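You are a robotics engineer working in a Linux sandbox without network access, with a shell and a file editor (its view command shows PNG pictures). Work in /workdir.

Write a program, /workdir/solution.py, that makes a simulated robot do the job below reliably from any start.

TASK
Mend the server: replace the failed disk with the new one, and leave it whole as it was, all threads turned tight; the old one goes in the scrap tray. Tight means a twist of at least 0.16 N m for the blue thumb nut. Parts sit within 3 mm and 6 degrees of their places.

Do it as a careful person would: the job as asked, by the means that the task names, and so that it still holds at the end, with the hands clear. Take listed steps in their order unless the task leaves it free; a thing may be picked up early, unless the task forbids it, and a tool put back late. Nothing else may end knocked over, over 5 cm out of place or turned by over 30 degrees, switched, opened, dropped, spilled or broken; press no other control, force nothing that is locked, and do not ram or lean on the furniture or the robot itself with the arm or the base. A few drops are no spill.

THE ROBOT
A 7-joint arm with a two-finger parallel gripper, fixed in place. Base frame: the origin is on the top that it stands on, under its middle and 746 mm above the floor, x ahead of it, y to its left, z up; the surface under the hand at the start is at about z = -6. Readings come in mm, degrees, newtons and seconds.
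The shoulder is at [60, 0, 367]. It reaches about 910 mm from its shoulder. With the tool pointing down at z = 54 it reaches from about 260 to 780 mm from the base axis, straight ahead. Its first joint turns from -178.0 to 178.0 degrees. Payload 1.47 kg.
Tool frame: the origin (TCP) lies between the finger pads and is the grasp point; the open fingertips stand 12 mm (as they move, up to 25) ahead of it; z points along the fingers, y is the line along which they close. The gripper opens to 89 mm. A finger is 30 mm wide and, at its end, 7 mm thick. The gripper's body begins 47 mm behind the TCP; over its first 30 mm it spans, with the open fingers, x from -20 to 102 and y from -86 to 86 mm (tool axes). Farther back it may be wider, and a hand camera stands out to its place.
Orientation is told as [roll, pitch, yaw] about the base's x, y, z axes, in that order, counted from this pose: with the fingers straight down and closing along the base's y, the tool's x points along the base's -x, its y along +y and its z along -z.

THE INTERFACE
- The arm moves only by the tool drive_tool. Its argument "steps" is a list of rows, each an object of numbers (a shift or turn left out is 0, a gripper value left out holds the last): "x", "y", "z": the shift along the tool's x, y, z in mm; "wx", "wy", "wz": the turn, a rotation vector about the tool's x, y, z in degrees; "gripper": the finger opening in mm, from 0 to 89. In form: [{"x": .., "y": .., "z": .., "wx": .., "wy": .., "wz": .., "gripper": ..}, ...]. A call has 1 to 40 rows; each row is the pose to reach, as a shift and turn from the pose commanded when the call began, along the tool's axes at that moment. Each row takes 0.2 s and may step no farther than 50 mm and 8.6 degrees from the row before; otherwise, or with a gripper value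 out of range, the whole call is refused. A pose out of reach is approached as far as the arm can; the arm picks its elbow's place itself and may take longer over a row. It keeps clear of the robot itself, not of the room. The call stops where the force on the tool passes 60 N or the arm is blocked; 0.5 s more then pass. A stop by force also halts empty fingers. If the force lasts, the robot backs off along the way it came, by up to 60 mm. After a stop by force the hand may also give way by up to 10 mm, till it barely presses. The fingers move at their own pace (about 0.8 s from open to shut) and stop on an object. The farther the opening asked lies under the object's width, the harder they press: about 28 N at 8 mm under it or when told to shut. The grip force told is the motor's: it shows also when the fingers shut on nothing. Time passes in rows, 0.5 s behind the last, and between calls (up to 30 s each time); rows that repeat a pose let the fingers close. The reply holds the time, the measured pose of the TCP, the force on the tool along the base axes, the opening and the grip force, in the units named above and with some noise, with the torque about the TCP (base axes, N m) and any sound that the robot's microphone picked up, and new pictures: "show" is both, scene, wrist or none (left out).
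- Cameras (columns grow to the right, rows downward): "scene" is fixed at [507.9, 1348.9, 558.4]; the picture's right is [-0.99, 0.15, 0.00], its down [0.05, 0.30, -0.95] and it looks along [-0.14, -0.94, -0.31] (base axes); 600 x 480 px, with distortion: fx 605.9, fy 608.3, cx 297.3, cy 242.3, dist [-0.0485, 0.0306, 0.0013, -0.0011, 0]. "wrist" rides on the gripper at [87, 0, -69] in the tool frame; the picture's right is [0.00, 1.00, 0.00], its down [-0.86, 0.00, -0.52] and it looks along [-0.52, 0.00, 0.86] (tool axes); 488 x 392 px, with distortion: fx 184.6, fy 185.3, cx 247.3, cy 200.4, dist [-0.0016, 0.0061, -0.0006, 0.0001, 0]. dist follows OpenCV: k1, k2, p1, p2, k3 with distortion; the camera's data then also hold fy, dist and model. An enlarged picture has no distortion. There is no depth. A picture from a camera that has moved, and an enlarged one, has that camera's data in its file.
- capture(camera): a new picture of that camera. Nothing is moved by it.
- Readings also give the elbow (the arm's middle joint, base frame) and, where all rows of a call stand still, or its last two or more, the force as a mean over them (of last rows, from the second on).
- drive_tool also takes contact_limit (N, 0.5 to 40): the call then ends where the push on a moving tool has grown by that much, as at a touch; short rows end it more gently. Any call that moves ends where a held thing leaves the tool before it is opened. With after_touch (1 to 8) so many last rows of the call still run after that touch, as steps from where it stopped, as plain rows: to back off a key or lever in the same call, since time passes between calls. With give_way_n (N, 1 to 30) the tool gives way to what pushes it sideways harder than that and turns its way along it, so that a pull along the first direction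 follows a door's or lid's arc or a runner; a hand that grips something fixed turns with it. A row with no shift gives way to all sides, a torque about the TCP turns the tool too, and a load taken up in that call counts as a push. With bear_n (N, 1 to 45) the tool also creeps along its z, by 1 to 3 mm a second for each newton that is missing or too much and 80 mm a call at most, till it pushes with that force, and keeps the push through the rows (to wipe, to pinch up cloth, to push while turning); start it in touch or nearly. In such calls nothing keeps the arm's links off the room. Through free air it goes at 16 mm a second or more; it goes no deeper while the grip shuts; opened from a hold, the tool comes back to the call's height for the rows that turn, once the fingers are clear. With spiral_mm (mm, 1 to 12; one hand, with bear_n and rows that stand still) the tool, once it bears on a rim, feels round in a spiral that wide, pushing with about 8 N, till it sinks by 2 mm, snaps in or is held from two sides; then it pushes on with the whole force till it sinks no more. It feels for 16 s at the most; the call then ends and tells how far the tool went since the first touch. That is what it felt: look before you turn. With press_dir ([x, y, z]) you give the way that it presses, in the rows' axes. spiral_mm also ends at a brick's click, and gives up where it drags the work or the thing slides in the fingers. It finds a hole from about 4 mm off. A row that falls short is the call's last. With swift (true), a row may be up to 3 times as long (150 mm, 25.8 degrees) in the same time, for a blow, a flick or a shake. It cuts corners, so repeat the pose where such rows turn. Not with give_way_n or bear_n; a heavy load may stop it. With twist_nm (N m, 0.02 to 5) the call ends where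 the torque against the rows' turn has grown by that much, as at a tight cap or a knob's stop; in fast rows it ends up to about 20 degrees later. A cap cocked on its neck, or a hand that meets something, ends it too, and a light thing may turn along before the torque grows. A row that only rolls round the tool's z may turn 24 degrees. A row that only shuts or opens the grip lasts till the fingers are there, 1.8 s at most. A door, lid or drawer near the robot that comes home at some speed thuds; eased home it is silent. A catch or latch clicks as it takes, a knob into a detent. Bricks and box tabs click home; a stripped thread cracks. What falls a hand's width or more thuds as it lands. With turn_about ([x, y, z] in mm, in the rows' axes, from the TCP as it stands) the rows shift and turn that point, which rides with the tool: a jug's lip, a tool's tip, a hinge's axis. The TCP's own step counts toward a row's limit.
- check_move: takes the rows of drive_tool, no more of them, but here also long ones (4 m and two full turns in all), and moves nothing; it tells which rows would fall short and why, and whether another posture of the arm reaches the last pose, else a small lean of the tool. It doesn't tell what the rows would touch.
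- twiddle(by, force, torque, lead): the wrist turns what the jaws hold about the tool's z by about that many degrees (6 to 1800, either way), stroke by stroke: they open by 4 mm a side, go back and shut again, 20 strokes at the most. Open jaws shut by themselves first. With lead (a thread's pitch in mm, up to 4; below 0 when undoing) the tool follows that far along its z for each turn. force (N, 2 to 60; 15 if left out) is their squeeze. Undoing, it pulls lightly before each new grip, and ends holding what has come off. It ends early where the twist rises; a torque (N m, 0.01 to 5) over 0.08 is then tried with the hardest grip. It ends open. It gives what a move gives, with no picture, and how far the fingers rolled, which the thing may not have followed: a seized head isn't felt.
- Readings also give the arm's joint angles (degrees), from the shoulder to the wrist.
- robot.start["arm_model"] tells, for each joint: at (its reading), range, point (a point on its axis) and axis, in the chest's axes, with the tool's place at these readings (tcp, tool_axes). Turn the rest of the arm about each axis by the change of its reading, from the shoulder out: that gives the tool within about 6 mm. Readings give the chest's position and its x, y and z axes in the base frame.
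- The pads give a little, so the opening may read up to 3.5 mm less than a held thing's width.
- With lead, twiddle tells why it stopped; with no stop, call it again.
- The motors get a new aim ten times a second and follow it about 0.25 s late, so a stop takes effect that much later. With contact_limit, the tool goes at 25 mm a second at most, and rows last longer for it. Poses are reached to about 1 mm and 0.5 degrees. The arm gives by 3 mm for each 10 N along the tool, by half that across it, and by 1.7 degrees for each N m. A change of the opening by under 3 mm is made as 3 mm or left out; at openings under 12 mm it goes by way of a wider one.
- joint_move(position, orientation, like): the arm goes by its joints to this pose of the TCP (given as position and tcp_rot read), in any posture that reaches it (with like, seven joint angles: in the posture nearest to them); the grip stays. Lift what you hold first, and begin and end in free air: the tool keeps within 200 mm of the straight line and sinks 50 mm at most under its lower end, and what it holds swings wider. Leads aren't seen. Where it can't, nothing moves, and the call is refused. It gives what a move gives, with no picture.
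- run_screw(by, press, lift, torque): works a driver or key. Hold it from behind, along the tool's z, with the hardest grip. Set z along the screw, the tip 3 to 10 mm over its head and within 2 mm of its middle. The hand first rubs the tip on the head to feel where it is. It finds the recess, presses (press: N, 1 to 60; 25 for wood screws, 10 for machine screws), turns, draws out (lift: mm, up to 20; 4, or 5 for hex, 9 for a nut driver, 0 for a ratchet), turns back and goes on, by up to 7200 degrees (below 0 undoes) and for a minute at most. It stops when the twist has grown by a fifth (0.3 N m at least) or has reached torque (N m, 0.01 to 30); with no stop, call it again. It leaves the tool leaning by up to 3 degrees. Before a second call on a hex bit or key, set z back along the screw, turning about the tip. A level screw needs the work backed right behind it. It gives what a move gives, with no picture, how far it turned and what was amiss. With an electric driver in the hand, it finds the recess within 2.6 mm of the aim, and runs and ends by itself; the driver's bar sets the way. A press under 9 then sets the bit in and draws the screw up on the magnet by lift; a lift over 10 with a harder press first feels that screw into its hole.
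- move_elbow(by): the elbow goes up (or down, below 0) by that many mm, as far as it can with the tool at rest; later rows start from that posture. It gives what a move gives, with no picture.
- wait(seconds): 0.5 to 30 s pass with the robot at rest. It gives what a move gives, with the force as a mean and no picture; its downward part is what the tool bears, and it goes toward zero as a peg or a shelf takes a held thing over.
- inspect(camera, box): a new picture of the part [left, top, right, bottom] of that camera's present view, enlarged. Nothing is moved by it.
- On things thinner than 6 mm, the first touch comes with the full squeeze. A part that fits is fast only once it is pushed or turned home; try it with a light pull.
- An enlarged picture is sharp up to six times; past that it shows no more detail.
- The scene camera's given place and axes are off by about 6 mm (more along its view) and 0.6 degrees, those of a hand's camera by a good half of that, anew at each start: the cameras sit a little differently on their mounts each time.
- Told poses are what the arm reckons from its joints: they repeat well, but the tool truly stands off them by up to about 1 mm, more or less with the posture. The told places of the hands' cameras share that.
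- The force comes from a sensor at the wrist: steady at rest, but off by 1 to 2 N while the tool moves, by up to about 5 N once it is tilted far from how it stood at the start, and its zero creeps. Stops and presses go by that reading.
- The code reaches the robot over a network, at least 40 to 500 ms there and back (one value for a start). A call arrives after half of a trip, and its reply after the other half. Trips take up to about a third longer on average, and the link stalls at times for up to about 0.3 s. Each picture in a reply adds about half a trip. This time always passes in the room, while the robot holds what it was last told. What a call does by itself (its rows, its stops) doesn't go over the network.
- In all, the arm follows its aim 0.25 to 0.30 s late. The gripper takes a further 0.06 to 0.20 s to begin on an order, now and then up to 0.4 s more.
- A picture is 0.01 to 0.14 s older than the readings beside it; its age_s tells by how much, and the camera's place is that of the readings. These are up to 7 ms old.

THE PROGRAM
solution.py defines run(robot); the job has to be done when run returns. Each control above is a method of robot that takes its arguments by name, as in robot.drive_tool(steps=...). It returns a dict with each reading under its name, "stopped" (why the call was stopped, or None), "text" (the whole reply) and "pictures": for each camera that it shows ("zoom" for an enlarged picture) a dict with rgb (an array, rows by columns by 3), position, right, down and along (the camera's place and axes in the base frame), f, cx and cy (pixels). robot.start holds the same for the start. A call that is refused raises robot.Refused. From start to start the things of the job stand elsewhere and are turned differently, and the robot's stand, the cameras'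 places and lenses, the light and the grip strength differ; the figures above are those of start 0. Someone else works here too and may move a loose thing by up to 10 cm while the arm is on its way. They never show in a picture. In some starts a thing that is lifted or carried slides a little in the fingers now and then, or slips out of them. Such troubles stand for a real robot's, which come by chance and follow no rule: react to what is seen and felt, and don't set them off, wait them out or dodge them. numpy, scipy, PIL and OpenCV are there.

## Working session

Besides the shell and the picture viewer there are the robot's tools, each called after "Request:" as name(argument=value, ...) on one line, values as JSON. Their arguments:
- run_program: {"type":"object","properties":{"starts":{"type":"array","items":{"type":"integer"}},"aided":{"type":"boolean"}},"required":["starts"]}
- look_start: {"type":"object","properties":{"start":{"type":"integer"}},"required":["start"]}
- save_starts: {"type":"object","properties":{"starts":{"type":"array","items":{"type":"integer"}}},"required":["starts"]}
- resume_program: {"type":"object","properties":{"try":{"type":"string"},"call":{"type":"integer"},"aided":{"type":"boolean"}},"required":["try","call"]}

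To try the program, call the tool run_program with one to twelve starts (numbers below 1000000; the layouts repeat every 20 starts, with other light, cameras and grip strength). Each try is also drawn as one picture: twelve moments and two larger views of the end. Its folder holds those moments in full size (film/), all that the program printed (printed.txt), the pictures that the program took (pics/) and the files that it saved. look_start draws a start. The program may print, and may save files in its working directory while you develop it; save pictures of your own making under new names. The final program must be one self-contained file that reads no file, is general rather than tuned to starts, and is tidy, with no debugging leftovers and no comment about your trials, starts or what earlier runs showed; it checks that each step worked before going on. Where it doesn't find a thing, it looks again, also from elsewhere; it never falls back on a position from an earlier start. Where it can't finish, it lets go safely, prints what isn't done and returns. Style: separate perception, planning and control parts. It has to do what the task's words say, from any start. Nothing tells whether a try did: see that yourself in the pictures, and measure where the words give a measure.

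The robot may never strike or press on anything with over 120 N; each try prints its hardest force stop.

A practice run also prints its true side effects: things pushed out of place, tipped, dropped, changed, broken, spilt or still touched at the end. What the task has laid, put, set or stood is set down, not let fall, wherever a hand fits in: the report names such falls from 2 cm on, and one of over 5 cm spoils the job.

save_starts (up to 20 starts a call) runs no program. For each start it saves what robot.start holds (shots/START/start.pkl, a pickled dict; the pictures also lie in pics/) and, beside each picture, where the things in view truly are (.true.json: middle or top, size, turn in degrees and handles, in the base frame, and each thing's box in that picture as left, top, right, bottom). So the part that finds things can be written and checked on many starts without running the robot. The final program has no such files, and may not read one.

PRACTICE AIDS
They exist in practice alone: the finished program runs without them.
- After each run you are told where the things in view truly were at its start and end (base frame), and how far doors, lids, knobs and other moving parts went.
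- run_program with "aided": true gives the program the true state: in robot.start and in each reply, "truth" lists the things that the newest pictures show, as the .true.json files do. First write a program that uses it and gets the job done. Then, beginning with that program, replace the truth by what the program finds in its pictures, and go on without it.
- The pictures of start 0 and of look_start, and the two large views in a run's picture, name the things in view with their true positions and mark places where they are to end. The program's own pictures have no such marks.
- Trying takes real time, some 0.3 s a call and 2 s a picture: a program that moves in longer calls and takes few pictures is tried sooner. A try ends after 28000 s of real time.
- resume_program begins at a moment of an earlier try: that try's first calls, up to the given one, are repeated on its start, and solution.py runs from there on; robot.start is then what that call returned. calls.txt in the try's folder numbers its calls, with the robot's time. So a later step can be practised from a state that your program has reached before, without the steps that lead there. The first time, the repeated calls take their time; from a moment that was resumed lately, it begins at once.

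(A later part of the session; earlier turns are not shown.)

Request:
run_program(starts=[20,21,22,23,24,25,26,27,28,29,30,31])

```text
start 20: the program ran to its end; ended at 848 s after 534 calls; force stops 0; side effects: none; picture: runs/022_start20/film.png
truly, at the start (base frame, mm): silver hood middle [388.0, 300.0, 124.0], turned -126.0 degrees; new disk middle [284.0, 191.0, 54.0], turned -126.0 degrees; blue thumb nut middle [423.0, 347.0, 157.0], turned 155.0 degrees; blue thumb nut middle [354.0, 253.0, 156.0], turned -91.0 degrees; scrap tray top [230.0, 100.0, 4.0], turned -126.0 degrees; server case middle [388.0, 300.0, 80.0], turned -126.0 degrees; small green work tray middle [397.0, 294.0, 11.0], turned -126.0 degrees
truly, at the end (base frame, mm): silver hood middle [389.0, 300.0, 124.0], turned -126.0 degrees; blue thumb nut middle [423.0, 347.0, 155.0], turned 25.0 degrees; blue thumb nut middle [355.0, 253.0, 155.0], turned -147.0 degrees; failed disk middle [235.0, 96.0, 7.0], turned -59.0 degrees; scrap tray top [230.0, 100.0, 4.0], turned -126.0 degrees; server case middle [389.0, 300.0, 80.0], turned -126.0 degrees; small green work tray middle [397.0, 294.0, 11.0], turned -126.0 degrees; server leaflet middle [617.0, 139.0, 126.0], turned -128.0 degrees; scrap tray middle [230.0, 100.0, 15.0], turned -126.0 degrees
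The server is mended.
t 848.2

start 21: the program ran to its end; ended at 1033 s after 563 calls; force stops 0; side effects: none; picture: runs/022_start21/film.png
truly, at the start (base frame, mm): silver hood middle [399.0, -339.0, 122.0], turned -77.0 degrees; new disk middle [415.0, -490.0, 52.0], turned -77.0 degrees; blue thumb nut middle [386.0, -283.0, 153.0], turned -77.0 degrees; blue thumb nut middle [413.0, -395.0, 154.0], turned -77.0 degrees; scrap tray top [449.0, -589.0, 2.0], turned -77.0 degrees; server case middle [399.0, -339.0, 78.0], turned -77.0 degrees
truly, at the end (base frame, mm): silver hood middle [399.0, -338.0, 122.0], turned -77.0 degrees; blue thumb nut middle [386.0, -282.0, 153.0], turned 137.0 degrees; blue thumb nut middle [412.0, -395.0, 153.0], turned -81.0 degrees; failed disk middle [443.0, -591.0, 5.0], turned -159.0 degrees; scrap tray top [449.0, -589.0, 2.0], turned -77.0 degrees; server case middle [399.0, -339.0, 78.0], turned -77.0 degrees; small green work tray middle [409.0, -337.0, 9.0], turned -77.0 degrees; server leaflet middle [668.0, -217.0, 124.0], turned -81.0 degrees; scrap tray middle [449.0, -589.0, 13.0], turned -77.0 degrees
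The server is mended.
t 1032.5

start 22: the program ran to its end; ended at 967 s after 551 calls; force stops 0; side effects: none; picture: runs/022_start22/film.png
truly, at the start (base frame, mm): silver hood middle [501.0, -157.0, 130.0], turned -179.0 degrees; new disk middle [351.0, -139.0, 59.0], turned -179.0 degrees; blue thumb nut middle [559.0, -157.0, 162.0], turned 2.0 degrees; blue thumb nut middle [443.0, -158.0, 162.0], turned -99.0 degrees; scrap tray top [246.0, -150.0, 9.0], turned -179.0 degrees; server case middle [501.0, -157.0, 85.0], turned -179.0 degrees; scrap tray middle [246.0, -150.0, 20.0], turned -179.0 degrees; small green work tray middle [501.0, -167.0, 16.0], turned -179.0 degrees; server leaflet middle [565.0, -434.0, 132.0], turned -176.0 degrees
truly, at the end (base frame, mm): silver hood middle [500.0, -158.0, 129.0], turned -180.0 degrees; blue thumb nut middle [558.0, -157.0, 161.0], turned 85.0 degrees; blue thumb nut middle [442.0, -158.0, 161.0], turned -141.0 degrees; failed disk middle [245.0, -158.0, 13.0], turned -137.0 degrees; scrap tray top [246.0, -150.0, 9.0], turned -179.0 degrees; server case middle [500.0, -158.0, 85.0], turned -180.0 degrees; small green work tray middle [501.0, -167.0, 16.0], turned -179.0 degrees; server leaflet middle [565.0, -434.0, 132.0], turned -176.0 degrees; scrap tray middle [246.0, -150.0, 20.0], turned -179.0 degrees
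The server is mended.
t 966.6

start 23: the program ran to its end; ended at 984 s after 529 calls; force stops 0; side effects: none; picture: runs/022_start23/film.png
truly, at the start (base frame, mm): silver hood middle [488.0, -177.0, 128.0], turned 175.0 degrees; new disk middle [341.0, -144.0, 57.0], turned 175.0 degrees; blue thumb nut middle [546.0, -183.0, 159.0], turned 175.0 degrees; blue thumb nut middle [430.0, -172.0, 159.0], turned 175.0 degrees; scrap tray top [235.0, -144.0, 7.0], turned 175.0 degrees; server case middle [488.0, -177.0, 83.0], turned 175.0 degrees; small green work tray middle [487.0, -187.0, 14.0], turned 175.0 degrees; server leaflet middle [493.0, -486.0, 130.0], turned 178.0 degrees; scrap tray middle [235.0, -144.0, 18.0], turned 175.0 degrees
truly, at the end (base frame, mm): silver hood middle [487.0, -177.0, 127.0], turned 175.0 degrees; blue thumb nut middle [545.0, -182.0, 159.0], turned 73.0 degrees; blue thumb nut middle [430.0, -172.0, 159.0], turned -67.0 degrees; failed disk middle [233.0, -152.0, 11.0], turned -120.0 degrees; scrap tray top [235.0, -144.0, 7.0], turned 175.0 degrees; server case middle [488.0, -177.0, 83.0], turned 175.0 degrees; small green work tray middle [487.0, -187.0, 14.0], turned 175.0 degrees; server leaflet middle [493.0, -486.0, 130.0], turned 178.0 degrees; scrap tray middle [235.0, -144.0, 18.0], turned 175.0 degrees
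The server is mended.
t 984.0

start 24: the program ran to its end; ended at 971 s after 572 calls; force stops 0; side effects: none; picture: runs/022_start24/film.png
truly, at the start (base frame, mm): silver hood middle [401.0, -303.0, 128.0], turned -59.0 degrees; new disk middle [462.0, -442.0, 57.0], turned -59.0 degrees; blue thumb nut middle [371.0, -254.0, 159.0], turned -59.0 degrees; blue thumb nut middle [431.0, -353.0, 159.0], turned -59.0 degrees; scrap tray top [525.0, -526.0, 7.0], turned -59.0 degrees; server case middle [401.0, -303.0, 83.0], turned -59.0 degrees; small green work tray middle [410.0, -298.0, 14.0], turned -59.0 degrees; scrap tray middle [525.0, -526.0, 18.0], turned -59.0 degrees
truly, at the end (base frame, mm): silver hood middle [401.0, -302.0, 127.0], turned -59.0 degrees; blue thumb nut middle [371.0, -253.0, 159.0], turned -173.0 degrees; blue thumb nut middle [430.0, -353.0, 159.0], turned 158.0 degrees; failed disk middle [521.0, -529.0, 11.0], turned -135.0 degrees; scrap tray top [525.0, -526.0, 7.0], turned -59.0 degrees; server case middle [401.0, -303.0, 83.0], turned -59.0 degrees; small green work tray middle [410.0, -298.0, 14.0], turned -59.0 degrees; server leaflet middle [638.0, -137.0, 130.0], turned -53.0 degrees; scrap tray middle [525.0, -526.0, 18.0], turned -59.0 degrees
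The server is mended.
t 971.0

start 25: the program ran to its end; ended at 954 s after 537 calls; force stops 0; side effects: none; picture: runs/022_start25/film.png
truly, at the start (base frame, mm): silver hood middle [538.0, -179.0, 125.0], turned -171.0 degrees; new disk middle [387.0, -182.0, 54.0], turned -171.0 degrees; blue thumb nut middle [595.0, -170.0, 157.0], turned -110.0 degrees; blue thumb nut middle [481.0, -188.0, 157.0], turned 46.0 degrees; scrap tray top [285.0, -208.0, 4.0], turned -171.0 degrees; server case middle [538.0, -179.0, 80.0], turned -171.0 degrees; small green work tray middle [540.0, -189.0, 11.0], turned -171.0 degrees; scrap tray middle [285.0, -208.0, 15.0], turned -171.0 degrees
truly, at the end (base frame, mm): silver hood middle [539.0, -179.0, 124.0], turned -171.0 degrees; blue thumb nut middle [595.0, -170.0, 156.0], turned -142.0 degrees; blue thumb nut middle [481.0, -188.0, 156.0], turned 65.0 degrees; failed disk middle [286.0, -218.0, 8.0], turned -89.0 degrees; scrap tray top [285.0, -208.0, 4.0], turned -171.0 degrees; server case middle [538.0, -179.0, 80.0], turned -171.0 degrees; small green work tray middle [540.0, -189.0, 11.0], turned -171.0 degrees; server leaflet middle [653.0, -469.0, 127.0], turned -176.0 degrees; scrap tray middle [285.0, -208.0, 15.0], turned -171.0 degrees
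The server is mended.
t 954.3

start 26: the program ran to its end; ended at 883 s after 544 calls; force stops 0; side effects: none; picture: runs/022_start26/film.png
truly, at the start (base frame, mm): silver hood middle [492.0, -103.0, 126.0], turned -177.0 degrees; new disk middle [341.0, -90.0, 55.0], turned -177.0 degrees; blue thumb nut middle [550.0, -100.0, 158.0], turned 107.0 degrees; blue thumb nut middle [434.0, -106.0, 158.0], turned 89.0 degrees; server case middle [492.0, -103.0, 81.0], turned -177.0 degrees; small green work tray middle [492.0, -113.0, 12.0], turned -177.0 degrees; scrap tray middle [237.0, -106.0, 16.0], turned -177.0 degrees; server leaflet middle [517.0, -383.0, 128.0], turned -179.0 degrees
truly, at the end (base frame, mm): silver hood middle [493.0, -102.0, 125.0], turned -177.0 degrees; blue thumb nut middle [550.0, -99.0, 157.0], turned -19.0 degrees; blue thumb nut middle [434.0, -105.0, 157.0], turned 172.0 degrees; failed disk middle [237.0, -112.0, 9.0], turned -113.0 degrees; scrap tray top [237.0, -105.0, 5.0], turned -177.0 degrees; server case middle [492.0, -102.0, 81.0], turned -177.0 degrees; small green work tray middle [493.0, -113.0, 12.0], turned -177.0 degrees; server leaflet middle [517.0, -383.0, 128.0], turned -179.0 degrees; scrap tray middle [237.0, -105.0, 16.0], turned -177.0 degrees
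The server is mended.
t 883.5

start 27: the program ran to its end; ended at 1114 s after 545 calls; force stops 0; side effects: none; picture: runs/022_start27/film.png
truly, at the start (base frame, mm): silver hood middle [304.0, -399.0, 126.0], turned -82.0 degrees; new disk middle [306.0, -551.0, 56.0], turned -82.0 degrees; blue thumb nut middle [296.0, -342.0, 158.0], turned -39.0 degrees; blue thumb nut middle [312.0, -457.0, 159.0], turned -106.0 degrees; scrap tray top [331.0, -653.0, 6.0], turned -82.0 degrees; server leaflet middle [628.0, -433.0, 128.0], turned -79.0 degrees; server case middle [304.0, -399.0, 82.0], turned -82.0 degrees
truly, at the end (base frame, mm): silver hood middle [304.0, -399.0, 126.0], turned -82.0 degrees; blue thumb nut middle [296.0, -342.0, 157.0], turned 133.0 degrees; blue thumb nut middle [312.0, -457.0, 157.0], turned 134.0 degrees; failed disk middle [326.0, -655.0, 9.0], turned -160.0 degrees; scrap tray top [331.0, -653.0, 6.0], turned -82.0 degrees; server case middle [304.0, -400.0, 82.0], turned -82.0 degrees; small green work tray middle [314.0, -398.0, 13.0], turned -82.0 degrees; scrap tray middle [331.0, -653.0, 17.0], turned -82.0 degrees; server leaflet middle [628.0, -433.0, 128.0], turned -79.0 degrees
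The server is mended.
t 1114.3

start 28: the program ran to its end; ended at 992 s after 582 calls; force stops 0; side effects: none; picture: runs/022_start28/film.png
truly, at the start (base frame, mm): silver hood middle [436.0, -275.0, 127.0], turned -59.0 degrees; new disk middle [495.0, -414.0, 56.0], turned -59.0 degrees; blue thumb nut middle [406.0, -225.0, 158.0], turned -59.0 degrees; blue thumb nut middle [465.0, -325.0, 158.0], turned -59.0 degrees; scrap tray top [557.0, -499.0, 6.0], turned -59.0 degrees; server case middle [436.0, -275.0, 82.0], turned -59.0 degrees; small green work tray middle [444.0, -270.0, 13.0], turned -59.0 degrees
truly, at the end (base frame, mm): silver hood middle [437.0, -275.0, 126.0], turned -59.0 degrees; blue thumb nut middle [407.0, -226.0, 158.0], turned -94.0 degrees; blue thumb nut middle [466.0, -326.0, 158.0], turned -144.0 degrees; failed disk middle [554.0, -503.0, 10.0], turned -120.0 degrees; scrap tray top [557.0, -500.0, 6.0], turned -59.0 degrees; server case middle [436.0, -276.0, 82.0], turned -59.0 degrees; small green work tray middle [445.0, -270.0, 13.0], turned -59.0 degrees; server leaflet middle [654.0, -43.0, 129.0], turned -61.0 degrees; scrap tray middle [557.0, -500.0, 17.0], turned -59.0 degrees
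The server is mended.
t 991.5

start 29: the program ran to its end; ended at 968 s after 630 calls; force stops 0; side effects: none; picture: runs/022_start29/film.png
truly, at the start (base frame, mm): silver hood middle [395.0, -269.0, 130.0], turned 180.0 degrees; new disk middle [246.0, -247.0, 59.0], turned 180.0 degrees; blue thumb nut middle [453.0, -269.0, 161.0], turned 180.0 degrees; blue thumb nut middle [337.0, -268.0, 161.0], turned -90.0 degrees; server case middle [395.0, -269.0, 85.0], turned 180.0 degrees; small green work tray middle [395.0, -279.0, 16.0], turned 180.0 degrees
truly, at the end (base frame, mm): silver hood middle [396.0, -269.0, 130.0], turned 179.0 degrees; blue thumb nut middle [453.0, -269.0, 161.0], turned -107.0 degrees; blue thumb nut middle [337.0, -267.0, 161.0], turned 60.0 degrees; failed disk middle [140.0, -263.0, 13.0], turned -112.0 degrees; scrap tray top [140.0, -256.0, 9.0], turned 179.0 degrees; server case middle [395.0, -268.0, 85.0], turned 179.0 degrees; small green work tray middle [395.0, -278.0, 16.0], turned 180.0 degrees; server leaflet middle [372.0, -577.0, 132.0], turned 179.0 degrees; scrap tray middle [140.0, -256.0, 20.0], turned 179.0 degrees
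Trouble: the fingers met something on their way to the hood.
The server is mended.
t 967.6

start 30: the program ran to its end; ended at 964 s after 535 calls; force stops 0; side effects: none; picture: runs/022_start30/film.png
truly, at the start (base frame, mm): silver hood middle [497.0, -176.0, 124.0], turned -173.0 degrees; new disk middle [346.0, -174.0, 53.0], turned -173.0 degrees; blue thumb nut middle [555.0, -169.0, 155.0], turned -173.0 degrees; blue thumb nut middle [440.0, -183.0, 156.0], turned 119.0 degrees; server case middle [497.0, -176.0, 79.0], turned -173.0 degrees; small green work tray middle [499.0, -186.0, 10.0], turned -173.0 degrees; server leaflet middle [439.0, -465.0, 126.0], turned -169.0 degrees; scrap tray middle [243.0, -197.0, 14.0], turned -173.0 degrees
truly, at the end (base frame, mm): silver hood middle [497.0, -176.0, 124.0], turned -174.0 degrees; blue thumb nut middle [554.0, -169.0, 155.0], turned -164.0 degrees; blue thumb nut middle [439.0, -182.0, 155.0], turned 179.0 degrees; failed disk middle [244.0, -203.0, 7.0], turned -87.0 degrees; scrap tray top [243.0, -197.0, 3.0], turned -173.0 degrees; server case middle [497.0, -176.0, 79.0], turned -174.0 degrees; small green work tray middle [498.0, -186.0, 10.0], turned -173.0 degrees; server leaflet middle [439.0, -465.0, 126.0], turned -169.0 degrees; scrap tray middle [243.0, -197.0, 14.0], turned -173.0 degrees
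The server is mended.
t 964.0

start 31: the program ran to its end; ended at 864 s after 447 calls; force stops 0; side effects: none; picture: runs/022_start31/film.png
truly, at the start (base frame, mm): silver hood middle [416.0, -225.0, 123.0], turned -176.0 degrees; new disk middle [265.0, -216.0, 52.0], turned -176.0 degrees; blue thumb nut middle [474.0, -221.0, 154.0], turned -176.0 degrees; blue thumb nut middle [358.0, -230.0, 154.0], turned -176.0 degrees; server case middle [416.0, -225.0, 78.0], turned -176.0 degrees; small green work tray middle [417.0, -235.0, 9.0], turned -176.0 degrees
truly, at the end (base frame, mm): silver hood middle [415.0, -226.0, 123.0], turned -177.0 degrees; blue thumb nut middle [539.0, -228.0, 5.0], turned -72.0 degrees; blue thumb nut middle [578.0, -228.0, 5.0], turned 13.0 degrees; failed disk middle [161.0, -242.0, 6.0], turned -171.0 degrees; scrap tray top [161.0, -235.0, 2.0], turned -176.0 degrees; server case middle [416.0, -226.0, 78.0], turned -176.0 degrees; small green work tray middle [417.0, -236.0, 9.0], turned -176.0 degrees; server leaflet middle [463.0, -531.0, 125.0], turned -171.0 degrees
Trouble: stopped in row 12: the held thing left the tool.
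Trouble: stopped in row 10: the held thing left the tool.
Trouble: the arm fell short of its aim.
Trouble: the arm fell short of its aim.
Trouble: the arm fell short of its aim.
Trouble: the arm fell short of its aim.
Trouble: the arm fell short of its aim.
Not done: tighten the second thumb nut; tighten the first thumb nut; check that the second thumb nut is still tight.
t 863.5
```

```bash
cd /workdir && ls && python3 dev/sum.py 022 2>&1 | tail -80
```

```text
dev
pics
runs
shots
solution.py
src
start0
survey.py
== 022_start20 untwist 2 wig | snd pop:fai snap:new
   tq 8:[25,33,30] 3:[21,30,38] 3:[19,36,36] | weak v8:scrap =0.69 
== 022_start21 untwist 4 wig clamp  hood first  | snd pop:fai snap:new
   tq 12:[0,1,-1] 10:[26,36,29] 12:[21,27,29] 2:[29,34] | weak v8:scrap =0.68 
== 022_start22 untwist 3 wig fan de fan de | snd pop:fai snap:new
   tq 7:[26,28,27] 7:[27,25,27] 4:[21,27,37] | weak v8:scrap =0.61 
== 022_start23 untwist 4 wig | snd pop:fai snap:new
   tq 6:[24,28,38] 9:[30,27,35] 2:[30,30] | weak v8:scrap =0.69 
== 022_start24 untwist 8 wig | snd pop:fai snap:new
   tq 9:[21,24,34] 7:[19,32,41] 5:[30,26,30] | weak v8:scrap =0.72 v105:first =0.24 v106:first =0.05 | slide v51:failed[-3,0,-3,0,1,0]
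== 022_start25 untwist 5 wig | snd pop:fai snap:new
   tq 7:[30,25,30] 5:[22,31,30] 2:[29,32] | weak v8:scrap =0.68 
== 022_start26 untwist 4 wig first  | snd pop:fai snap:new
   tq 9:[19,25,27] 12:[28,21,28] 3:[27,25,29] | weak v8:scrap =0.68 
== 022_start27 untwist 5 wig fan de hood | snd pop:fai snap:new
   tq 8:[27,33,37] 4:[26,79,76] 3:[27,23,27] | weak v8:scrap =0.65 
== 022_start28 untwist 4 wig hood second first  | snd pop:fai snap:new
   tq 12:[21,19,17] 5:[6,36,28] 7:[27,30,39] 11:[9,3,29] | weak v8:scrap =0.68 
== 022_start29 untwist 4 wig hood | snd pop:fai snap:new
   tq 12:[0,0,4] 12:[3,2,3] 12:[3,5,7] 8:[21,23,29] 12:[-1,0,0] 5:[34,19,36] 2:[32,25] | weak v8:scrap =0.73 
    L165 268.6s  reach_for Trouble('the fingers met something on their way to the hood') (hood)
== 022_start30 untwist 5 wig | snd pop:fai snap:new
   tq 9:[27,29,37] 7:[30,42,43] 4:[27,38,32] | weak 
== 022_start31 untwist 5 wig clamp  fan de hood | snd thud:fan pop:fai snap:new
   tq | weak v8:scrap =0.67 v95:second=0.35 v96:second=0.06 v97:second=0.00 | slide v27:hood[0,0,-7,0,0,0] v56:failed[-4,0,-1,0,2,0]
    L205 365.6s  park Trouble('stopped in row 12: the held thing left the tool') (fan de)
    L280 443.8s  lift Trouble('stopped in row 10: the held thing left the tool') (failed)
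    L555 771.1s  reach_for Trouble('the arm fell short of its aim') (second)
    L578 792.3s  reach_for Trouble('the arm fell short of its aim') (second)
    L601 813.4s  reach_for Trouble('the arm fell short of its aim') (second)
    L624 834.2s  reach_for Trouble('the arm fell short of its aim') (second)
    L647 855.5s  reach_for Trouble('the arm fell short of its aim') (second)
```

```bash
cd /workdir && wc -l src/*.py && cat src/50_job.py
```

```text
   75 src/00_head.py
  230 src/10_shapes.py
  300 src/20_perception.py
  129 src/30_planning.py
  170 src/40_control.py
  628 src/50_job.py
 1532 total
PITCH, THREAD_TURNS = 1.0, 6.0
SNUG, TIGHT = 0.18, 0.26                     # N m: where a nut has met the hood, and tight with a margin
HEADROOM = 188                               # over the mat, above everything that stands on it


class Job:
    """The steps of the repair.  Each looks before it acts and checks what it did."""

    def __init__(self, robot):
        self.robot = robot
        self.arm = Arm(robot)
        self.cameras = Cameras(robot, self.arm)
        self.server = Thing('server', case_shape())
        self.mat = Thing('mat', mat_shape())
        self.tray = Thing('scrap tray', tray_shape())
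        self.nuts = [Thing(f'{which} thumb nut', nut_shape(), Grip(26.5, 24.5, 33, 6), pose(x, 0, NUT_SEAT), 12)
                     for which, x in zip(('first', 'second'), STUDS)]
        self.hood = Thing('hood', hood_shape(), Grip(90, 14, 32, 10), pose(z=HOOD_SEAT), 14)
        self.fan = Thing('fan deck', fan_shape(), Grip(25, 48, 60, 10), pose(z=FAN_SEAT), 28)
        self.bar = Thing('clamp bar', bar_shape(), Grip(25.8, 24, 36, 10), pose(z=BAR_SEAT), 38)
        self.old = Thing('failed disk', disk_shape('red', (1, 0, 0)), Grip(107, 70, 80, 40), entry=70)
        self.new = Thing('new disk', disk_shape('deep green', (0, 1, 0)), Grip(107, 70, 80, 40), entry=70)
        self.covers, self.disks = [self.hood, self.fan, self.bar], [self.old, self.new]
        self.good, self.clutter = [], []
        self.held, self.hold = None, None    # the part in the hand, and its pose in the tool's frame
        self.in_work, self.origin = None, None       # the part last taken, and where from

    # ---- What is where ----

    def parts(self):
        return self.covers + self.disks + self.nuts + self.good

    def things(self):
        return [thing for thing in [self.server, self.tray] + self.parts() if thing.place is not None]

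    def level(self):
        """The height of the mat's top."""
        known = [thing.place[2, 3] for thing in (self.mat, self.server) if thing.place is not None]
        return known[0] if known else 0.0

    def ground(self, place):
        """The upright pose under a place, on the mat or on the bench beside it."""
        beside = (abs(offset(self.mat.place, place)[:2]) > self.mat.shape.bounds()[1][:2]).any()
        return pose(*place[:2, 3], self.level() - MAT_HEIGHT * beside, rz=heading(place))

    def seat_of(self, part):
        return self.server.place @ part.seat

    def over_server(self, part):
        return part in self.parts() and (abs(offset(self.server.place, part.place)[:2]) < (85, 55)).all()

    def is_seated(self, part):
        """Whether a part is in its seat, or a nut on its thread."""
        if part.seat is None:
            return False
        miss = inverse(self.seat_of(part)) @ part.place
        rise, turn = (PITCH * THREAD_TURNS, 0) if part in self.nuts else (0, wrap(heading(miss), 180))
        return np.hypot(*miss[:2, 3]) < 2.5 and -2.5 < miss[2, 3] < rise + 2.5 and max(lean(miss), abs(turn)) < 4

    def note(self, thing, place):
        """A thing is here; the server's mounted parts have gone along with it."""
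        thing.place = place
        for part in self.parts() if thing is self.server else ():
            if part.mounted:
                part.place = place @ part.seat

    def view_of(self, shape, places, margin):
        """A picture of the space around a shape's edges, at these places."""
        if self.held:
            self.held.place = self.arm.tool @ self.hold
        points = np.vstack([carry(place, shape.edges[:, :3]) + (x, y, 0)
                            for place, x, y in product(places, (-margin, margin), (-margin, margin))])
        return self.cameras.wrist(points, [(thing.shape, thing.place) for thing in self.things()])

    def sight(self, thing, guesses=None, slack=RESTING, radius=8, turn=6):
        """Look for a thing near its place or near guesses, from where the hand is.  True if found."""
        closed = thing is self.server and self.hood.mounted
        shape, shift = (self.hood.shape, self.hood.seat) if closed else (thing.shape, np.eye(4))
        guesses = [guess @ shift for guess in guesses or [thing.place]]
        view = self.view_of(shape, guesses, max(radius, 8))
        if thing in self.nuts:               # screen off its twin
            view.screens += [(nut.shape, nut.place @ np.diag([1.7, 1.7, 1.7, 1])) for nut in self.nuts]
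        fit = locate_among(view, shape, guesses, slack, radius, turn)
        if fit.support >= FOUND:
            self.note(thing, fit.pose @ inverse(shift))
        return fit.support >= FOUND

    def sight_mounted(self, part):
        """Look for a part in its seat, or for a nut along its stud."""
        seat = self.seat_of(part)
        if part in self.nuts:
            return self.sight(part, [seat @ pose(z=rise) for rise in (0, 2, 4, 6)], ON_STUD, radius=0)
        return self.sight(part, [seat])

    def blocks(self, but):
        """The boxes that all other things take up, in the mat's frame."""
        return ([extent(*thing.shape.bounds(), inverse(self.mat.place) @ thing.place)
                 for thing in self.things() if thing is not but]
                + [(point - (5, 5, 0), point + (5, 5, 100)) for point in self.clutter])

    def camera_for(self, thing):
        """The camera's heading for looking at a thing and gripping it."""
        if thing in self.covers:
            return heading(thing.place)
        if thing.shape.period:
            return outward(thing.place)
        cameras = heading(self.server.place) + np.array([0, 30, -30, 60, -60, 90, -90])
        if thing.mounted:
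            return cameras[0]
        tools = [inverse(self.mat.place) @ tool_over(thing.place, thing.grip.height, camera) for camera in cameras]
        room = [clearance(hand_boxes(tool, thing.grip.opening), self.blocks(thing))[0] for tool in tools]
        return cameras[np.argmax(np.minimum(room, 10))]

    def find(self, thing):
        """Go over a thing and measure its place; look further if it has been moved."""
        if thing.mounted:
            self.find(self.server)
            if thing is self.hood or self.sight_mounted(thing):
                return
        for _ in range(3):
            top = extent(*thing.shape.bounds(), thing.place)[1][2]
            height = max(top + 85, self.ceiling()) - thing.place[2, 3]
            opening = thing.grip.opening if thing.grip and not self.held else None
            self.travel(tool_over(upright(thing.place), height, self.camera_for(thing)), opening)
            if self.sight(thing):
                return
            self.hunt(thing)
        raise Trouble(f'the {thing.name} cannot be made out')

    def resting_places(self, thing):
        """Where a thing may have got to: guesses, their slack, and how far off and turned it may be."""
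        if thing.seat is not None and self.over_server(thing):
            seat = self.seat_of(thing)
            yield [seat], RESTING, 110, 40
            yield [seat @ pose(z=rise, ry=tilt) for rise, tilt in
                   product(np.arange(thing.entry, 0, -7), (-6, 0, 6))], LOOSE, 16, 8
        yield [self.ground(thing.place)], RESTING, 120, 90

    def hunt(self, thing):
        """Search for a thing that is not where it was, from higher up and from three sides."""
        point, camera = self.ground(thing.place)[:3, 3], outward(thing.place)
        for swing, widen in ((0, 1), (60, 1), (-60, 2.5)):
            self.travel(lookout(point, self.ceiling() - self.level() + 100, camera + swing))
            for guesses, slack, radius, turn in self.resting_places(thing):
                if self.sight(thing, guesses, slack, widen * radius, turn):
                    if slack is RESTING and lean(thing.place) < 1 and not self.over_server(thing):
                        self.note(thing, self.ground(thing.place))
                    thing.mounted = self.is_seated(thing)
                    return self.straighten()
        raise Trouble(f'the {thing.name} is not to be seen')

    # ---- Getting to know the bench ----

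    def vantage_points(self):
        """Where to look for the server: where the scene camera suggests, then all round."""
        for guess in spot_server(self.cameras.scene())[:2]:
            yield guess[:3, 3]
        first = bearing(self.robot.start['position'])
        for turn in (0, 25, -25):
            yield carry(pose(rz=first + turn), (450, 0, 0))

    def find_server(self):
        """Find the closed server, and learn from its hood how the hand camera sits."""
        for point in self.vantage_points():
            self.travel(lookout(point, 340, bearing(point)), opening=89)
            for guess in spot_server(self.cameras.wrist())[:2]:
                fit = locate_hood(self.view_of(self.hood.shape, [guess @ self.hood.seat], 25), guess)
                if fit.support >= FOUND:
                    return self.calibrate_on(fit.pose)
        raise Trouble('the server is not to be seen')

    def calibrate_on(self, hood):
        views, places = [], []
        away = bearing(hood[:2, 3])
        for camera, tilt, height in ((away - 95, 20, 185), (away - 5, 0, 160), (away + 85, 0, 160),
                                     (outward(hood), 30, 230)):
            self.travel(tool_over(upright(hood), height, camera) @ pose(ry=tilt))
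            views.append(self.view_of(self.hood.shape, [hood], 18))
            fit = locate_hood(views[-1], upright(hood) @ inverse(self.hood.seat))
            if fit.support < FOUND:
                raise Trouble('the hood was lost from sight')
            places.append(fit.pose)
        mount, hood, left = calibrate(views, self.hood.shape, places)
        if left > 0.3:
            raise Trouble('the views of the hood disagree')
        self.cameras.mount = mount
        top = carry(hood, (0, 0, NUT_SEAT - HOOD_SEAT))
        self.note(self.server, pose(*top, rz=outward(hood)) @ pose(z=-NUT_SEAT))

    def survey(self):
        """Find the mat, the scrap tray and the new disk."""
        server = self.server.place
        for turn in (0, 60, -60):
            self.travel(lookout(carry(server, (-70, 0, 0)), 314, heading(server) + turn), opening=89)
            view = self.view_of(self.mat.shape, [server], 120)
            for thing, radius, turning in ((self.mat, 120, 6), (self.tray, 360, 40), (self.new, 300, 6)):
                if thing.place is None:
                    fit = locate(view, thing.shape, server, RESTING, radius, turning)
                    if fit.support >= 0.5:
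                        thing.place = pose(*fit.pose[:2, 3], server[2, 3], rz=heading(fit.pose))
            if all(thing.place is not None for thing in (self.mat, self.tray, self.new)):
                beside = apron(self.mat.place)
                self.clutter = list(beside[clutter(view, carry(self.mat.place, beside))])
                return
        raise Trouble('the mat, the scrap tray or the new disk is not to be seen')

    # ---- Handling ----

    def ceiling(self):
        """The TCP's height at which the hand and its load pass over everything."""
        return self.level() + HEADROOM + (max(self.hold[2, 3], 24) if self.held else 24)

    def travel(self, target, opening=None):
        """Go to a pose by way of free air."""
        here, ceiling = self.arm.aim, self.ceiling()
        step = offset(here, target)
        if abs(step).max() < 1 and (opening is None or abs(opening - self.arm.opening) < 3):
            return
        stops = [target]
        if np.hypot(*(target - here)[:2, 3]) > 10 or np.linalg.norm(step[3:]) > 10:
            if here[2, 3] < ceiling - 3:
                self.arm.move(raised(here, ceiling - here[2, 3]), step=30)
            if target[2, 3] < ceiling - 3:
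                stops.insert(0, raised(target, ceiling - target[2, 3]))
        self.arm.move(*stops, step=30 if self.held else 45, opening=opening)

    def straighten(self):
        """Give the arm its natural posture again, in free air and with an empty hand."""
        if self.arm.twisted() and not self.held:
            point = (self.arm.aim if self.server.place is None else self.server.place)[:2, 3]
            self.travel(tool_over(pose(*point), max(self.ceiling() + 70, self.arm.aim[2, 3]), bearing(point)))
            self.arm.untwist()

    def stays(self, thing):
        """Look again whether a thing is still where it was just seen."""
        before = thing.place
        return self.sight(thing) and np.hypot(*(thing.place - before)[:2, 3]) < 2

    def reach_for(self, part, camera=None):
        """Put the open fingers round a part, after a last look from close by."""
        for _ in range(4):
            self.find(part)
            way = self.camera_for(part) if camera is None else camera
            above = part.shape.bounds()[1][2] + fingertip(part.grip.opening)
            self.travel(tool_over(part.place, above + 35, way), part.grip.opening)
            if not self.sight(part):
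                continue
            self.arm.move(tool_over(part.place, above + 8, way))
            self.arm.trim()
            if self.stays(part):
                if self.arm.feel(tool_over(part.place, part.grip.height, way), 5, step=3):
                    raise Trouble(f'the fingers met something on their way to the {part.name}')
                return
        raise Trouble(f'the {part.name} does not stay in its place')

    def grasp(self, part):
        self.arm.shut(part.grip.width)
        if not part.shape.period:
            part.place = part.place @ pose(rz=heading(self.arm.tool) - heading(part.place))
        self.held, self.hold = part, inverse(self.arm.tool) @ part.place
        self.in_work, self.origin = part, part.place

    def lift(self):
        """Draw the held part straight up, out of whatever guides it."""
        part, arm = self.held, self.arm
        part.place = arm.tool @ self.hold
        clear = self.level() + (STUD_TOP + 12 if self.over_server(part) else 40) - part.place[2, 3]
        start, mounted, part.mounted = arm.aim, part.mounted, False
        if arm.feel(start @ pose(z=-10), part.grip.pull, step=2.5) or arm.feel(start @ pose(z=-max(clear, 20)), 10):
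            arm.move(start, step=5)
            self.let_go()
            part.mounted = mounted
            raise Trouble(f'the {part.name} is stuck')
        self.check_hold()

    def check_hold(self):
        """See that the part is still in the hand, and how it sits there now."""
        part = self.held
        self.arm.check_width(part.grip.width)
        view = self.view_of(part.shape, [self.arm.tool @ self.hold], 9)
        tool = self.cameras.tool_of(view)
        fit = locate_held(view, part.shape, tool @ self.hold, tool)
        if fit.support < 0.55:
            raise Trouble(f'the {part.name} cannot be made out in the hand')
        part.place, self.hold = fit.pose, inverse(tool) @ fit.pose
< truncated lines 293-294 >
...(self, part):
        if self.held is not part:
            self.reach_for(part)
            self.grasp(part)
            self.lift()

    def tool_for(self, place):
        """The tool's pose that brings the held part to a place."""
        return place @ inverse(self.hold)

    def height_over(self, place):
        """How far the held part is over a place."""
        return offset(place, self.arm.tool @ self.hold)[2]

    def let_go(self):
        """Open the fingers and draw them up, clear of the part."""
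        part, self.held = self.held, None
        part.place = self.arm.tool @ self.hold
        self.arm.open(part.grip.opening)
        self.arm.feel(self.arm.aim @ pose(z=-25), 8)
        self.arm.move(self.arm.aim @ pose(z=-35))

    def park(self):
        """Set the held part down on a free piece of the mat."""
        part = self.held
        spot = parking_place(part, heading(self.server.place), self.mat.place, self.blocks(part))
        self.travel(self.tool_for(raised(spot, 45)))
        self.check_hold()
        if self.arm.feel(self.tool_for(raised(spot, 5)), 5):
            self.clutter.append(offset(self.mat.place, spot)[:3])
            raise Trouble(f'something is in the way of the {part.name}')
        if not self.arm.feel(self.tool_for(raised(spot, -10)), 4, step=1.5):
            raise Trouble(f'the {part.name} did not meet the mat')
        self.let_go()
        part.place = self.ground(part.place)
        if not self.sight(part):
            self.find(part)

    def put_away(self):
        """Set the held part down by touch alone: a disk where it came from, else on a free spot."""
        part, spot = self.held, self.origin
        if part not in self.disks:
            spot = parking_place(part, heading(self.server.place), self.mat.place, self.blocks(part))
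        tool = self.tool_for(spot)
        self.travel(raised(tool, self.ceiling() - tool[2, 3]))
        self.arm.feel(raised(tool, -10), 4, step=3)
        self.let_go()

    def lower_into(self, seat, rest=0.0):
        """Lower the held part onto its studs or into its slot, till it rests this far over its seat."""
        part, arm = self.held, self.arm
        clear = self.level() + STUD_TOP + 15 - seat[2, 3]
        self.travel(self.tool_for(seat @ pose(z=clear)))
        self.check_hold()
        arm.move(self.tool_for(seat @ pose(z=clear - 8)))
        for x, y in ((0, 0), (0, 0), (2, 0), (-2, 0), (0, 2), (0, -2)):
            if arm.feel(self.tool_for(seat @ pose(x, y, part.entry + 4)), 6):
                raise Trouble(f'the {part.name} met something over its seat')
            arm.trim()
            if self.sink(seat @ pose(x, y), max(part.entry - 5, rest + 2), step=1.2) \
                    and self.sink(seat, rest + 6, step=3) and self.sink(seat, rest + 1.5, step=1.5, beyond=6):
                if self.height_over(seat) < rest - 3:
                    raise Trouble(f'the {part.name} did not meet its seat')
                return
            arm.feel(arm.aim @ pose(z=self.height_over(seat) - part.entry - 8), 8)
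            self.check_hold()
        raise Trouble(f'the {part.name} does not go down to its seat')

    def sink(self, seat, height, step, beyond=0.0):
        """Lower the held part to a height over a seat, and wiggle it past what catches it.  True
        if it got there.  It may go on beyond that height until it touches."""
        for _ in range(3):
            if self.height_over(seat) < height or not self.arm.feel(self.tool_for(seat @ pose(z=height - beyond)), 5, step):
                return True
            if self.height_over(seat) >= height:
                self.arm.wiggle(1.5, 4)
        return self.height_over(seat) < height

    def check_seated(self, part):
        """See that a part sits in its place."""
        if part is not self.hood:
            self.find(self.server)
        part.mounted = self.sight_mounted(part) and self.is_seated(part)
        if not part.mounted:
            raise Trouble(f'the {part.name} does not sit in its place')

    def take_off(self, part):
        if self.held or self.over_server(part):
            self.pick_up(part)
            self.park()

    def put_back(self, part):
        if not part.mounted:
            self.find(self.server)
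            self.pick_up(part)
            self.lower_into(self.seat_of(part))
            self.let_go()
        self.check_seated(part)

    # ---- The thumb nuts ----

    def roll_back(self, nut, grip, angle):
        """Let go of a nut, roll back above the hood's handle, and come down to a new grip."""
        arm = self.arm
        rise = max(0.0, 38 - offset(self.seat_of(nut), arm.aim)[2])
        rows = [{'gripper': nut.grip.opening}, {'z': -rise}] + arm.roll_rows(angle, 24, depth=-rise)
        x, y, z = offset(arm.aim, grip)[:3].tolist()
        arm.send(rows + [{'x': x, 'y': y, 'z': -rise, 'wz': angle}, {'x': x, 'y': y, 'z': z, 'wz': angle}])
        arm.aim = grip
        arm.trim(0.7)

    def turns_undone(self, nut):
        return offset(self.seat_of(nut), nut.place)[2] / PITCH

    def undo(self, nut):
        """Take a nut off its stud and set it aside."""
        if nut.mounted:
            self.run_up(nut)
            self.grasp(nut)
            self.lift()
        self.take_off(nut)

    def run_up(self, nut):
        """Turn a nut, stroke by stroke, until it follows a light pull."""
        arm = self.arm
        first, last = stroke_ends(self.seat_of(nut), self.server.place)
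        stroke = (last - first) / 360
        self.reach_for(nut, first)
        turns = self.turns_undone(nut)
        seat = nut.place @ pose(z=-PITCH * turns)
        while turns < 2 * THREAD_TURNS:
            arm.send([{'gripper': nut.grip.width - 12}] + arm.roll_rows(first - last, 24, -PITCH * stroke))
            arm.check_width(nut.grip.width)
            turns += stroke
            nut.place = seat @ pose(z=PITCH * min(turns, THREAD_TURNS))
            if turns > THREAD_TURNS + 0.2 and not arm.feel(arm.aim @ pose(z=-4), 3.5, step=0.5):
                nut.place = nut.place @ pose(z=4)
                return
            self.roll_back(nut, tool_over(nut.place, nut.grip.height, first), last - first)
        raise Trouble(f'the {nut.name} does not come off')

    def find_stud(self, nut):
        """The nut's seat, measured on its stud."""
        self.find(self.server)
        shape, seat = stud_shape(), self.seat_of(nut)
        foot = seat @ pose(z=-NUT_SEAT)
        self.travel(tool_over(seat, 70, outward(seat)) @ pose(-25))
        view = self.view_of(shape, [foot], 12)
        view.screens = []
        fit = locate(view, shape, foot, (2, 2, 0.05, 0.01, 0.01, 0.01), 3)
        if fit.support < 0.55:
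            raise Trouble(f'the stud of the {nut.name} cannot be made out')
        return fit.pose @ pose(z=NUT_SEAT, rz=outward(seat) - heading(fit.pose))

    def screw_on(self, nut):
        if not nut.mounted:
            seat = self.find_stud(nut)
            self.pick_up(nut)
            self.lower_into(seat, rest=PITCH * THREAD_TURNS)
            self.let_go()
            self.check_seated(nut)
        tight = self.run_down(nut)
        self.arm.open(nut.grip.opening)
        self.check_seated(nut)
        if self.turns_undone(nut) > 2:
            self.undo(nut)
            raise Trouble(f'the {nut.name} did not go down its thread')
        if not tight:
            raise Trouble(f'the {nut.name} does not get tight')

    def run_down(self, nut):
        """Turn a nut down, stroke by stroke.  True once it is tight."""
        arm = self.arm
        first, last = stroke_ends(self.seat_of(nut), self.server.place)
        self.reach_for(nut, last)
        turns = self.turns_undone(nut)
        seat = nut.place @ pose(z=-PITCH * turns)
        snug = turns < 1
        while turns > -THREAD_TURNS / 2:
            if not snug:
                arm.shut(nut.grip.width)
                snug = arm.send(arm.roll_rows(last - first, 12, PITCH * (last - first) / 360), twist_nm=SNUG)
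            elif self.tighten(nut):
                return True
            else:
                snug = False
            turned = wrap(last - heading(arm.aim) - 120) + 120
            turns -= turned / 360
            self.roll_back(nut, tool_over(seat, nut.grip.height + PITCH * max(turns, 0), last), -turned)
        return False

    def tighten(self, nut):
        """Turn a snug nut on in small steps.  True once enough twist has been measured twice."""
        arm = self.arm
        idle = []
        for _ in range(3):
            arm.note(self.robot.wait(seconds=0.5))
            idle.append(arm.twist())
        arm.shut(nut.grip.width)
        enough = 0
        for _ in range(12):
            arm.send([{'wz': 3 if enough else 6}])
            enough += arm.twist() - np.mean(idle) >= TIGHT
            if enough == 2:
                return True
        return False

    # ---- The disks ----

    def find_failed_disk(self):
        self.find(self.server)
        slots = failed_slots(self.view_of(self.server.shape, [self.server.place], 5), self.server.place)
        if len(slots) != 1:
            raise Trouble(f'{len(slots)} disks are marked as failed')
        self.good = [Thing('good disk', disk_shape('grey'), seat=pose(x, 0, DISK_SEAT)) for x in SLOTS if x != slots[0]]
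        self.old.seat = self.new.seat = pose(slots[0], 0, DISK_SEAT)
        self.old.mounted = True
        self.note(self.server, self.server.place)

    def is_scrapped(self):
        """Look whether the failed disk lies in the tray."""
        self.find(self.tray)
        return not (self.held or self.old.mounted) and self.sight(
            self.old, lying_disk(self.tray.place @ pose(z=3.5, rz=90)), LOOSE, 20, 20)

    def scrap(self):
        """Pull the failed disk and lay it flat in the tray."""
        arm = self.arm
        if self.is_scrapped():
            return
        self.pick_up(self.old)
        if self.over_server(self.old):       # the new disk has to face the same way
            self.new.seat = self.old.seat @ pose(rz=180 * round(offset(self.server.place, self.old.place)[5] / 180))
        for last_tilt, side in product((8, 20, 30), (-1, 1) if np.hypot(*self.tray.place[:2, 3]) > 500 else (1, -1)):
            path = tipping_path(self.tray.place, self.hold, side, last_tilt)
            if arm.reaches([raised(path[0], 190), path[0], path[len(path) // 2], path[-1]]):
                break
        else:
            raise Trouble('the scrap tray is out of reach')
        self.travel(raised(path[0], 120))
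        self.check_hold()
        if not self.sight(self.tray):
            raise Trouble('the scrap tray has been moved')
        path = tipping_path(self.tray.place, self.hold, side, last_tilt)
        arm.move(raised(path[0], 60), step=20)
        if arm.feel(raised(path[0], 6), 5) or not arm.feel(raised(path[0], -10), 2.5, step=1.5):
            raise Trouble("the failed disk did not meet the tray's floor")
        if arm.follow(path[3:], contact_limit=18):
            raise Trouble('the failed disk does not lie back')
        self.held = self.in_work = None
        arm.open(76)
        arm.feel(raised(arm.aim, 40), 6)
        self.old.place = lying_disk(self.tray.place @ pose(z=3.5, rz=90))[0]
        if not self.is_scrapped():
            print('The failed disk was laid in the tray, but cannot be made out there.')

    def fit_new_disk(self):
        arm = self.arm
        self.find(self.server)
        self.pick_up(self.new)
        arm.sounds.clear()
        seat = self.seat_of(self.new)
        self.lower_into(seat, rest=1.4)
        idle = arm.push()
        for _ in range(14):
            if arm.sounds or arm.push() - idle > 44:
                break
            arm.send([{'z': 1.5}])
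        arm.move(arm.tool)
        if not arm.sounds and self.height_over(seat) > 1:
            raise Trouble('the new disk does not snap home')
        self.let_go()
        self.check_seated(self.new)

    # ---- The whole job ----

    def recover(self):
        """After a trouble, get the hand into free air and the part in work to where it is safe."""
        arm, part = self.arm, self.in_work
        arm.note(self.robot.wait(seconds=1))
        if self.held and not arm.holds(part.grip.width):
            self.held, part.place = None, arm.tool @ self.hold
        if not self.held:
            arm.open(min(arm.opening + 8, 89))
            arm.feel(arm.aim @ pose(z=-30), 10)
        elif not self.goes_well(self.lift) and self.held:
            self.put_away()
        if part and not (self.held or part.mounted):
            self.retrieve(part)
        if self.held and part not in self.disks:
            self.park()

    def retrieve(self, part):
        """Find a part that has got away, and take it up if it lies loose on the server."""
        part.place = self.seat_of(part) if self.over_server(part) else self.ground(part.place)
        self.find(part)
        part.mounted = self.is_seated(part)
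        if self.over_server(part) and not part.mounted:
            self.pick_up(part)

    def attempt(self, step, *arguments):
        """Do a step, and try again after a trouble.  True once it is done."""
        self.in_work = None
        for _ in range(5):
            self.goes_well(self.straighten)
            if self.goes_well(step, *arguments):
                return True
            any(self.goes_well(self.recover) for _ in range(2))
        return False

    def goes_well(self, step, *arguments):
        try:
            step(*arguments)
        except (Trouble, self.robot.Refused) as trouble:
            print(f'Trouble: {trouble}.')
            return False
        return True

    def withdraw(self):
        """Set down what is still in the hand, and lift the hand clear."""
        if self.held:
            self.put_away()
        self.arm.move(raised(self.arm.aim, max(self.ceiling() + 80 - self.arm.aim[2, 3], 0)))

    def steps(self):
        return ([('find the server', self.find_server), ('look over the bench', self.survey)]
                + [(f'undo the {nut.name}', self.undo, nut) for nut in self.nuts]
                + [(f'take off the {part.name}', self.take_off, part) for part in self.covers]
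                + [('find the failed disk', self.find_failed_disk), ('scrap the failed disk', self.scrap),
                   ('fit the new disk', self.fit_new_disk)]
                + [(f'put back the {part.name}', self.put_back, part) for part in self.covers[::-1]]
                + [(f'tighten the {nut.name}', self.screw_on, nut) for nut in self.nuts[::-1]]
                + [(f'check that the {self.nuts[1].name} is still tight', self.screw_on, self.nuts[1])])


def run(robot):
    job = Job(robot)
    steps = job.steps()
    while steps and job.attempt(*steps[0][1:]):
        steps.pop(0)
    job.goes_well(job.withdraw)
    print('Not done: ' + '; '.join(step[0] for step in steps) + '.' if steps else 'The server is mended.')
```

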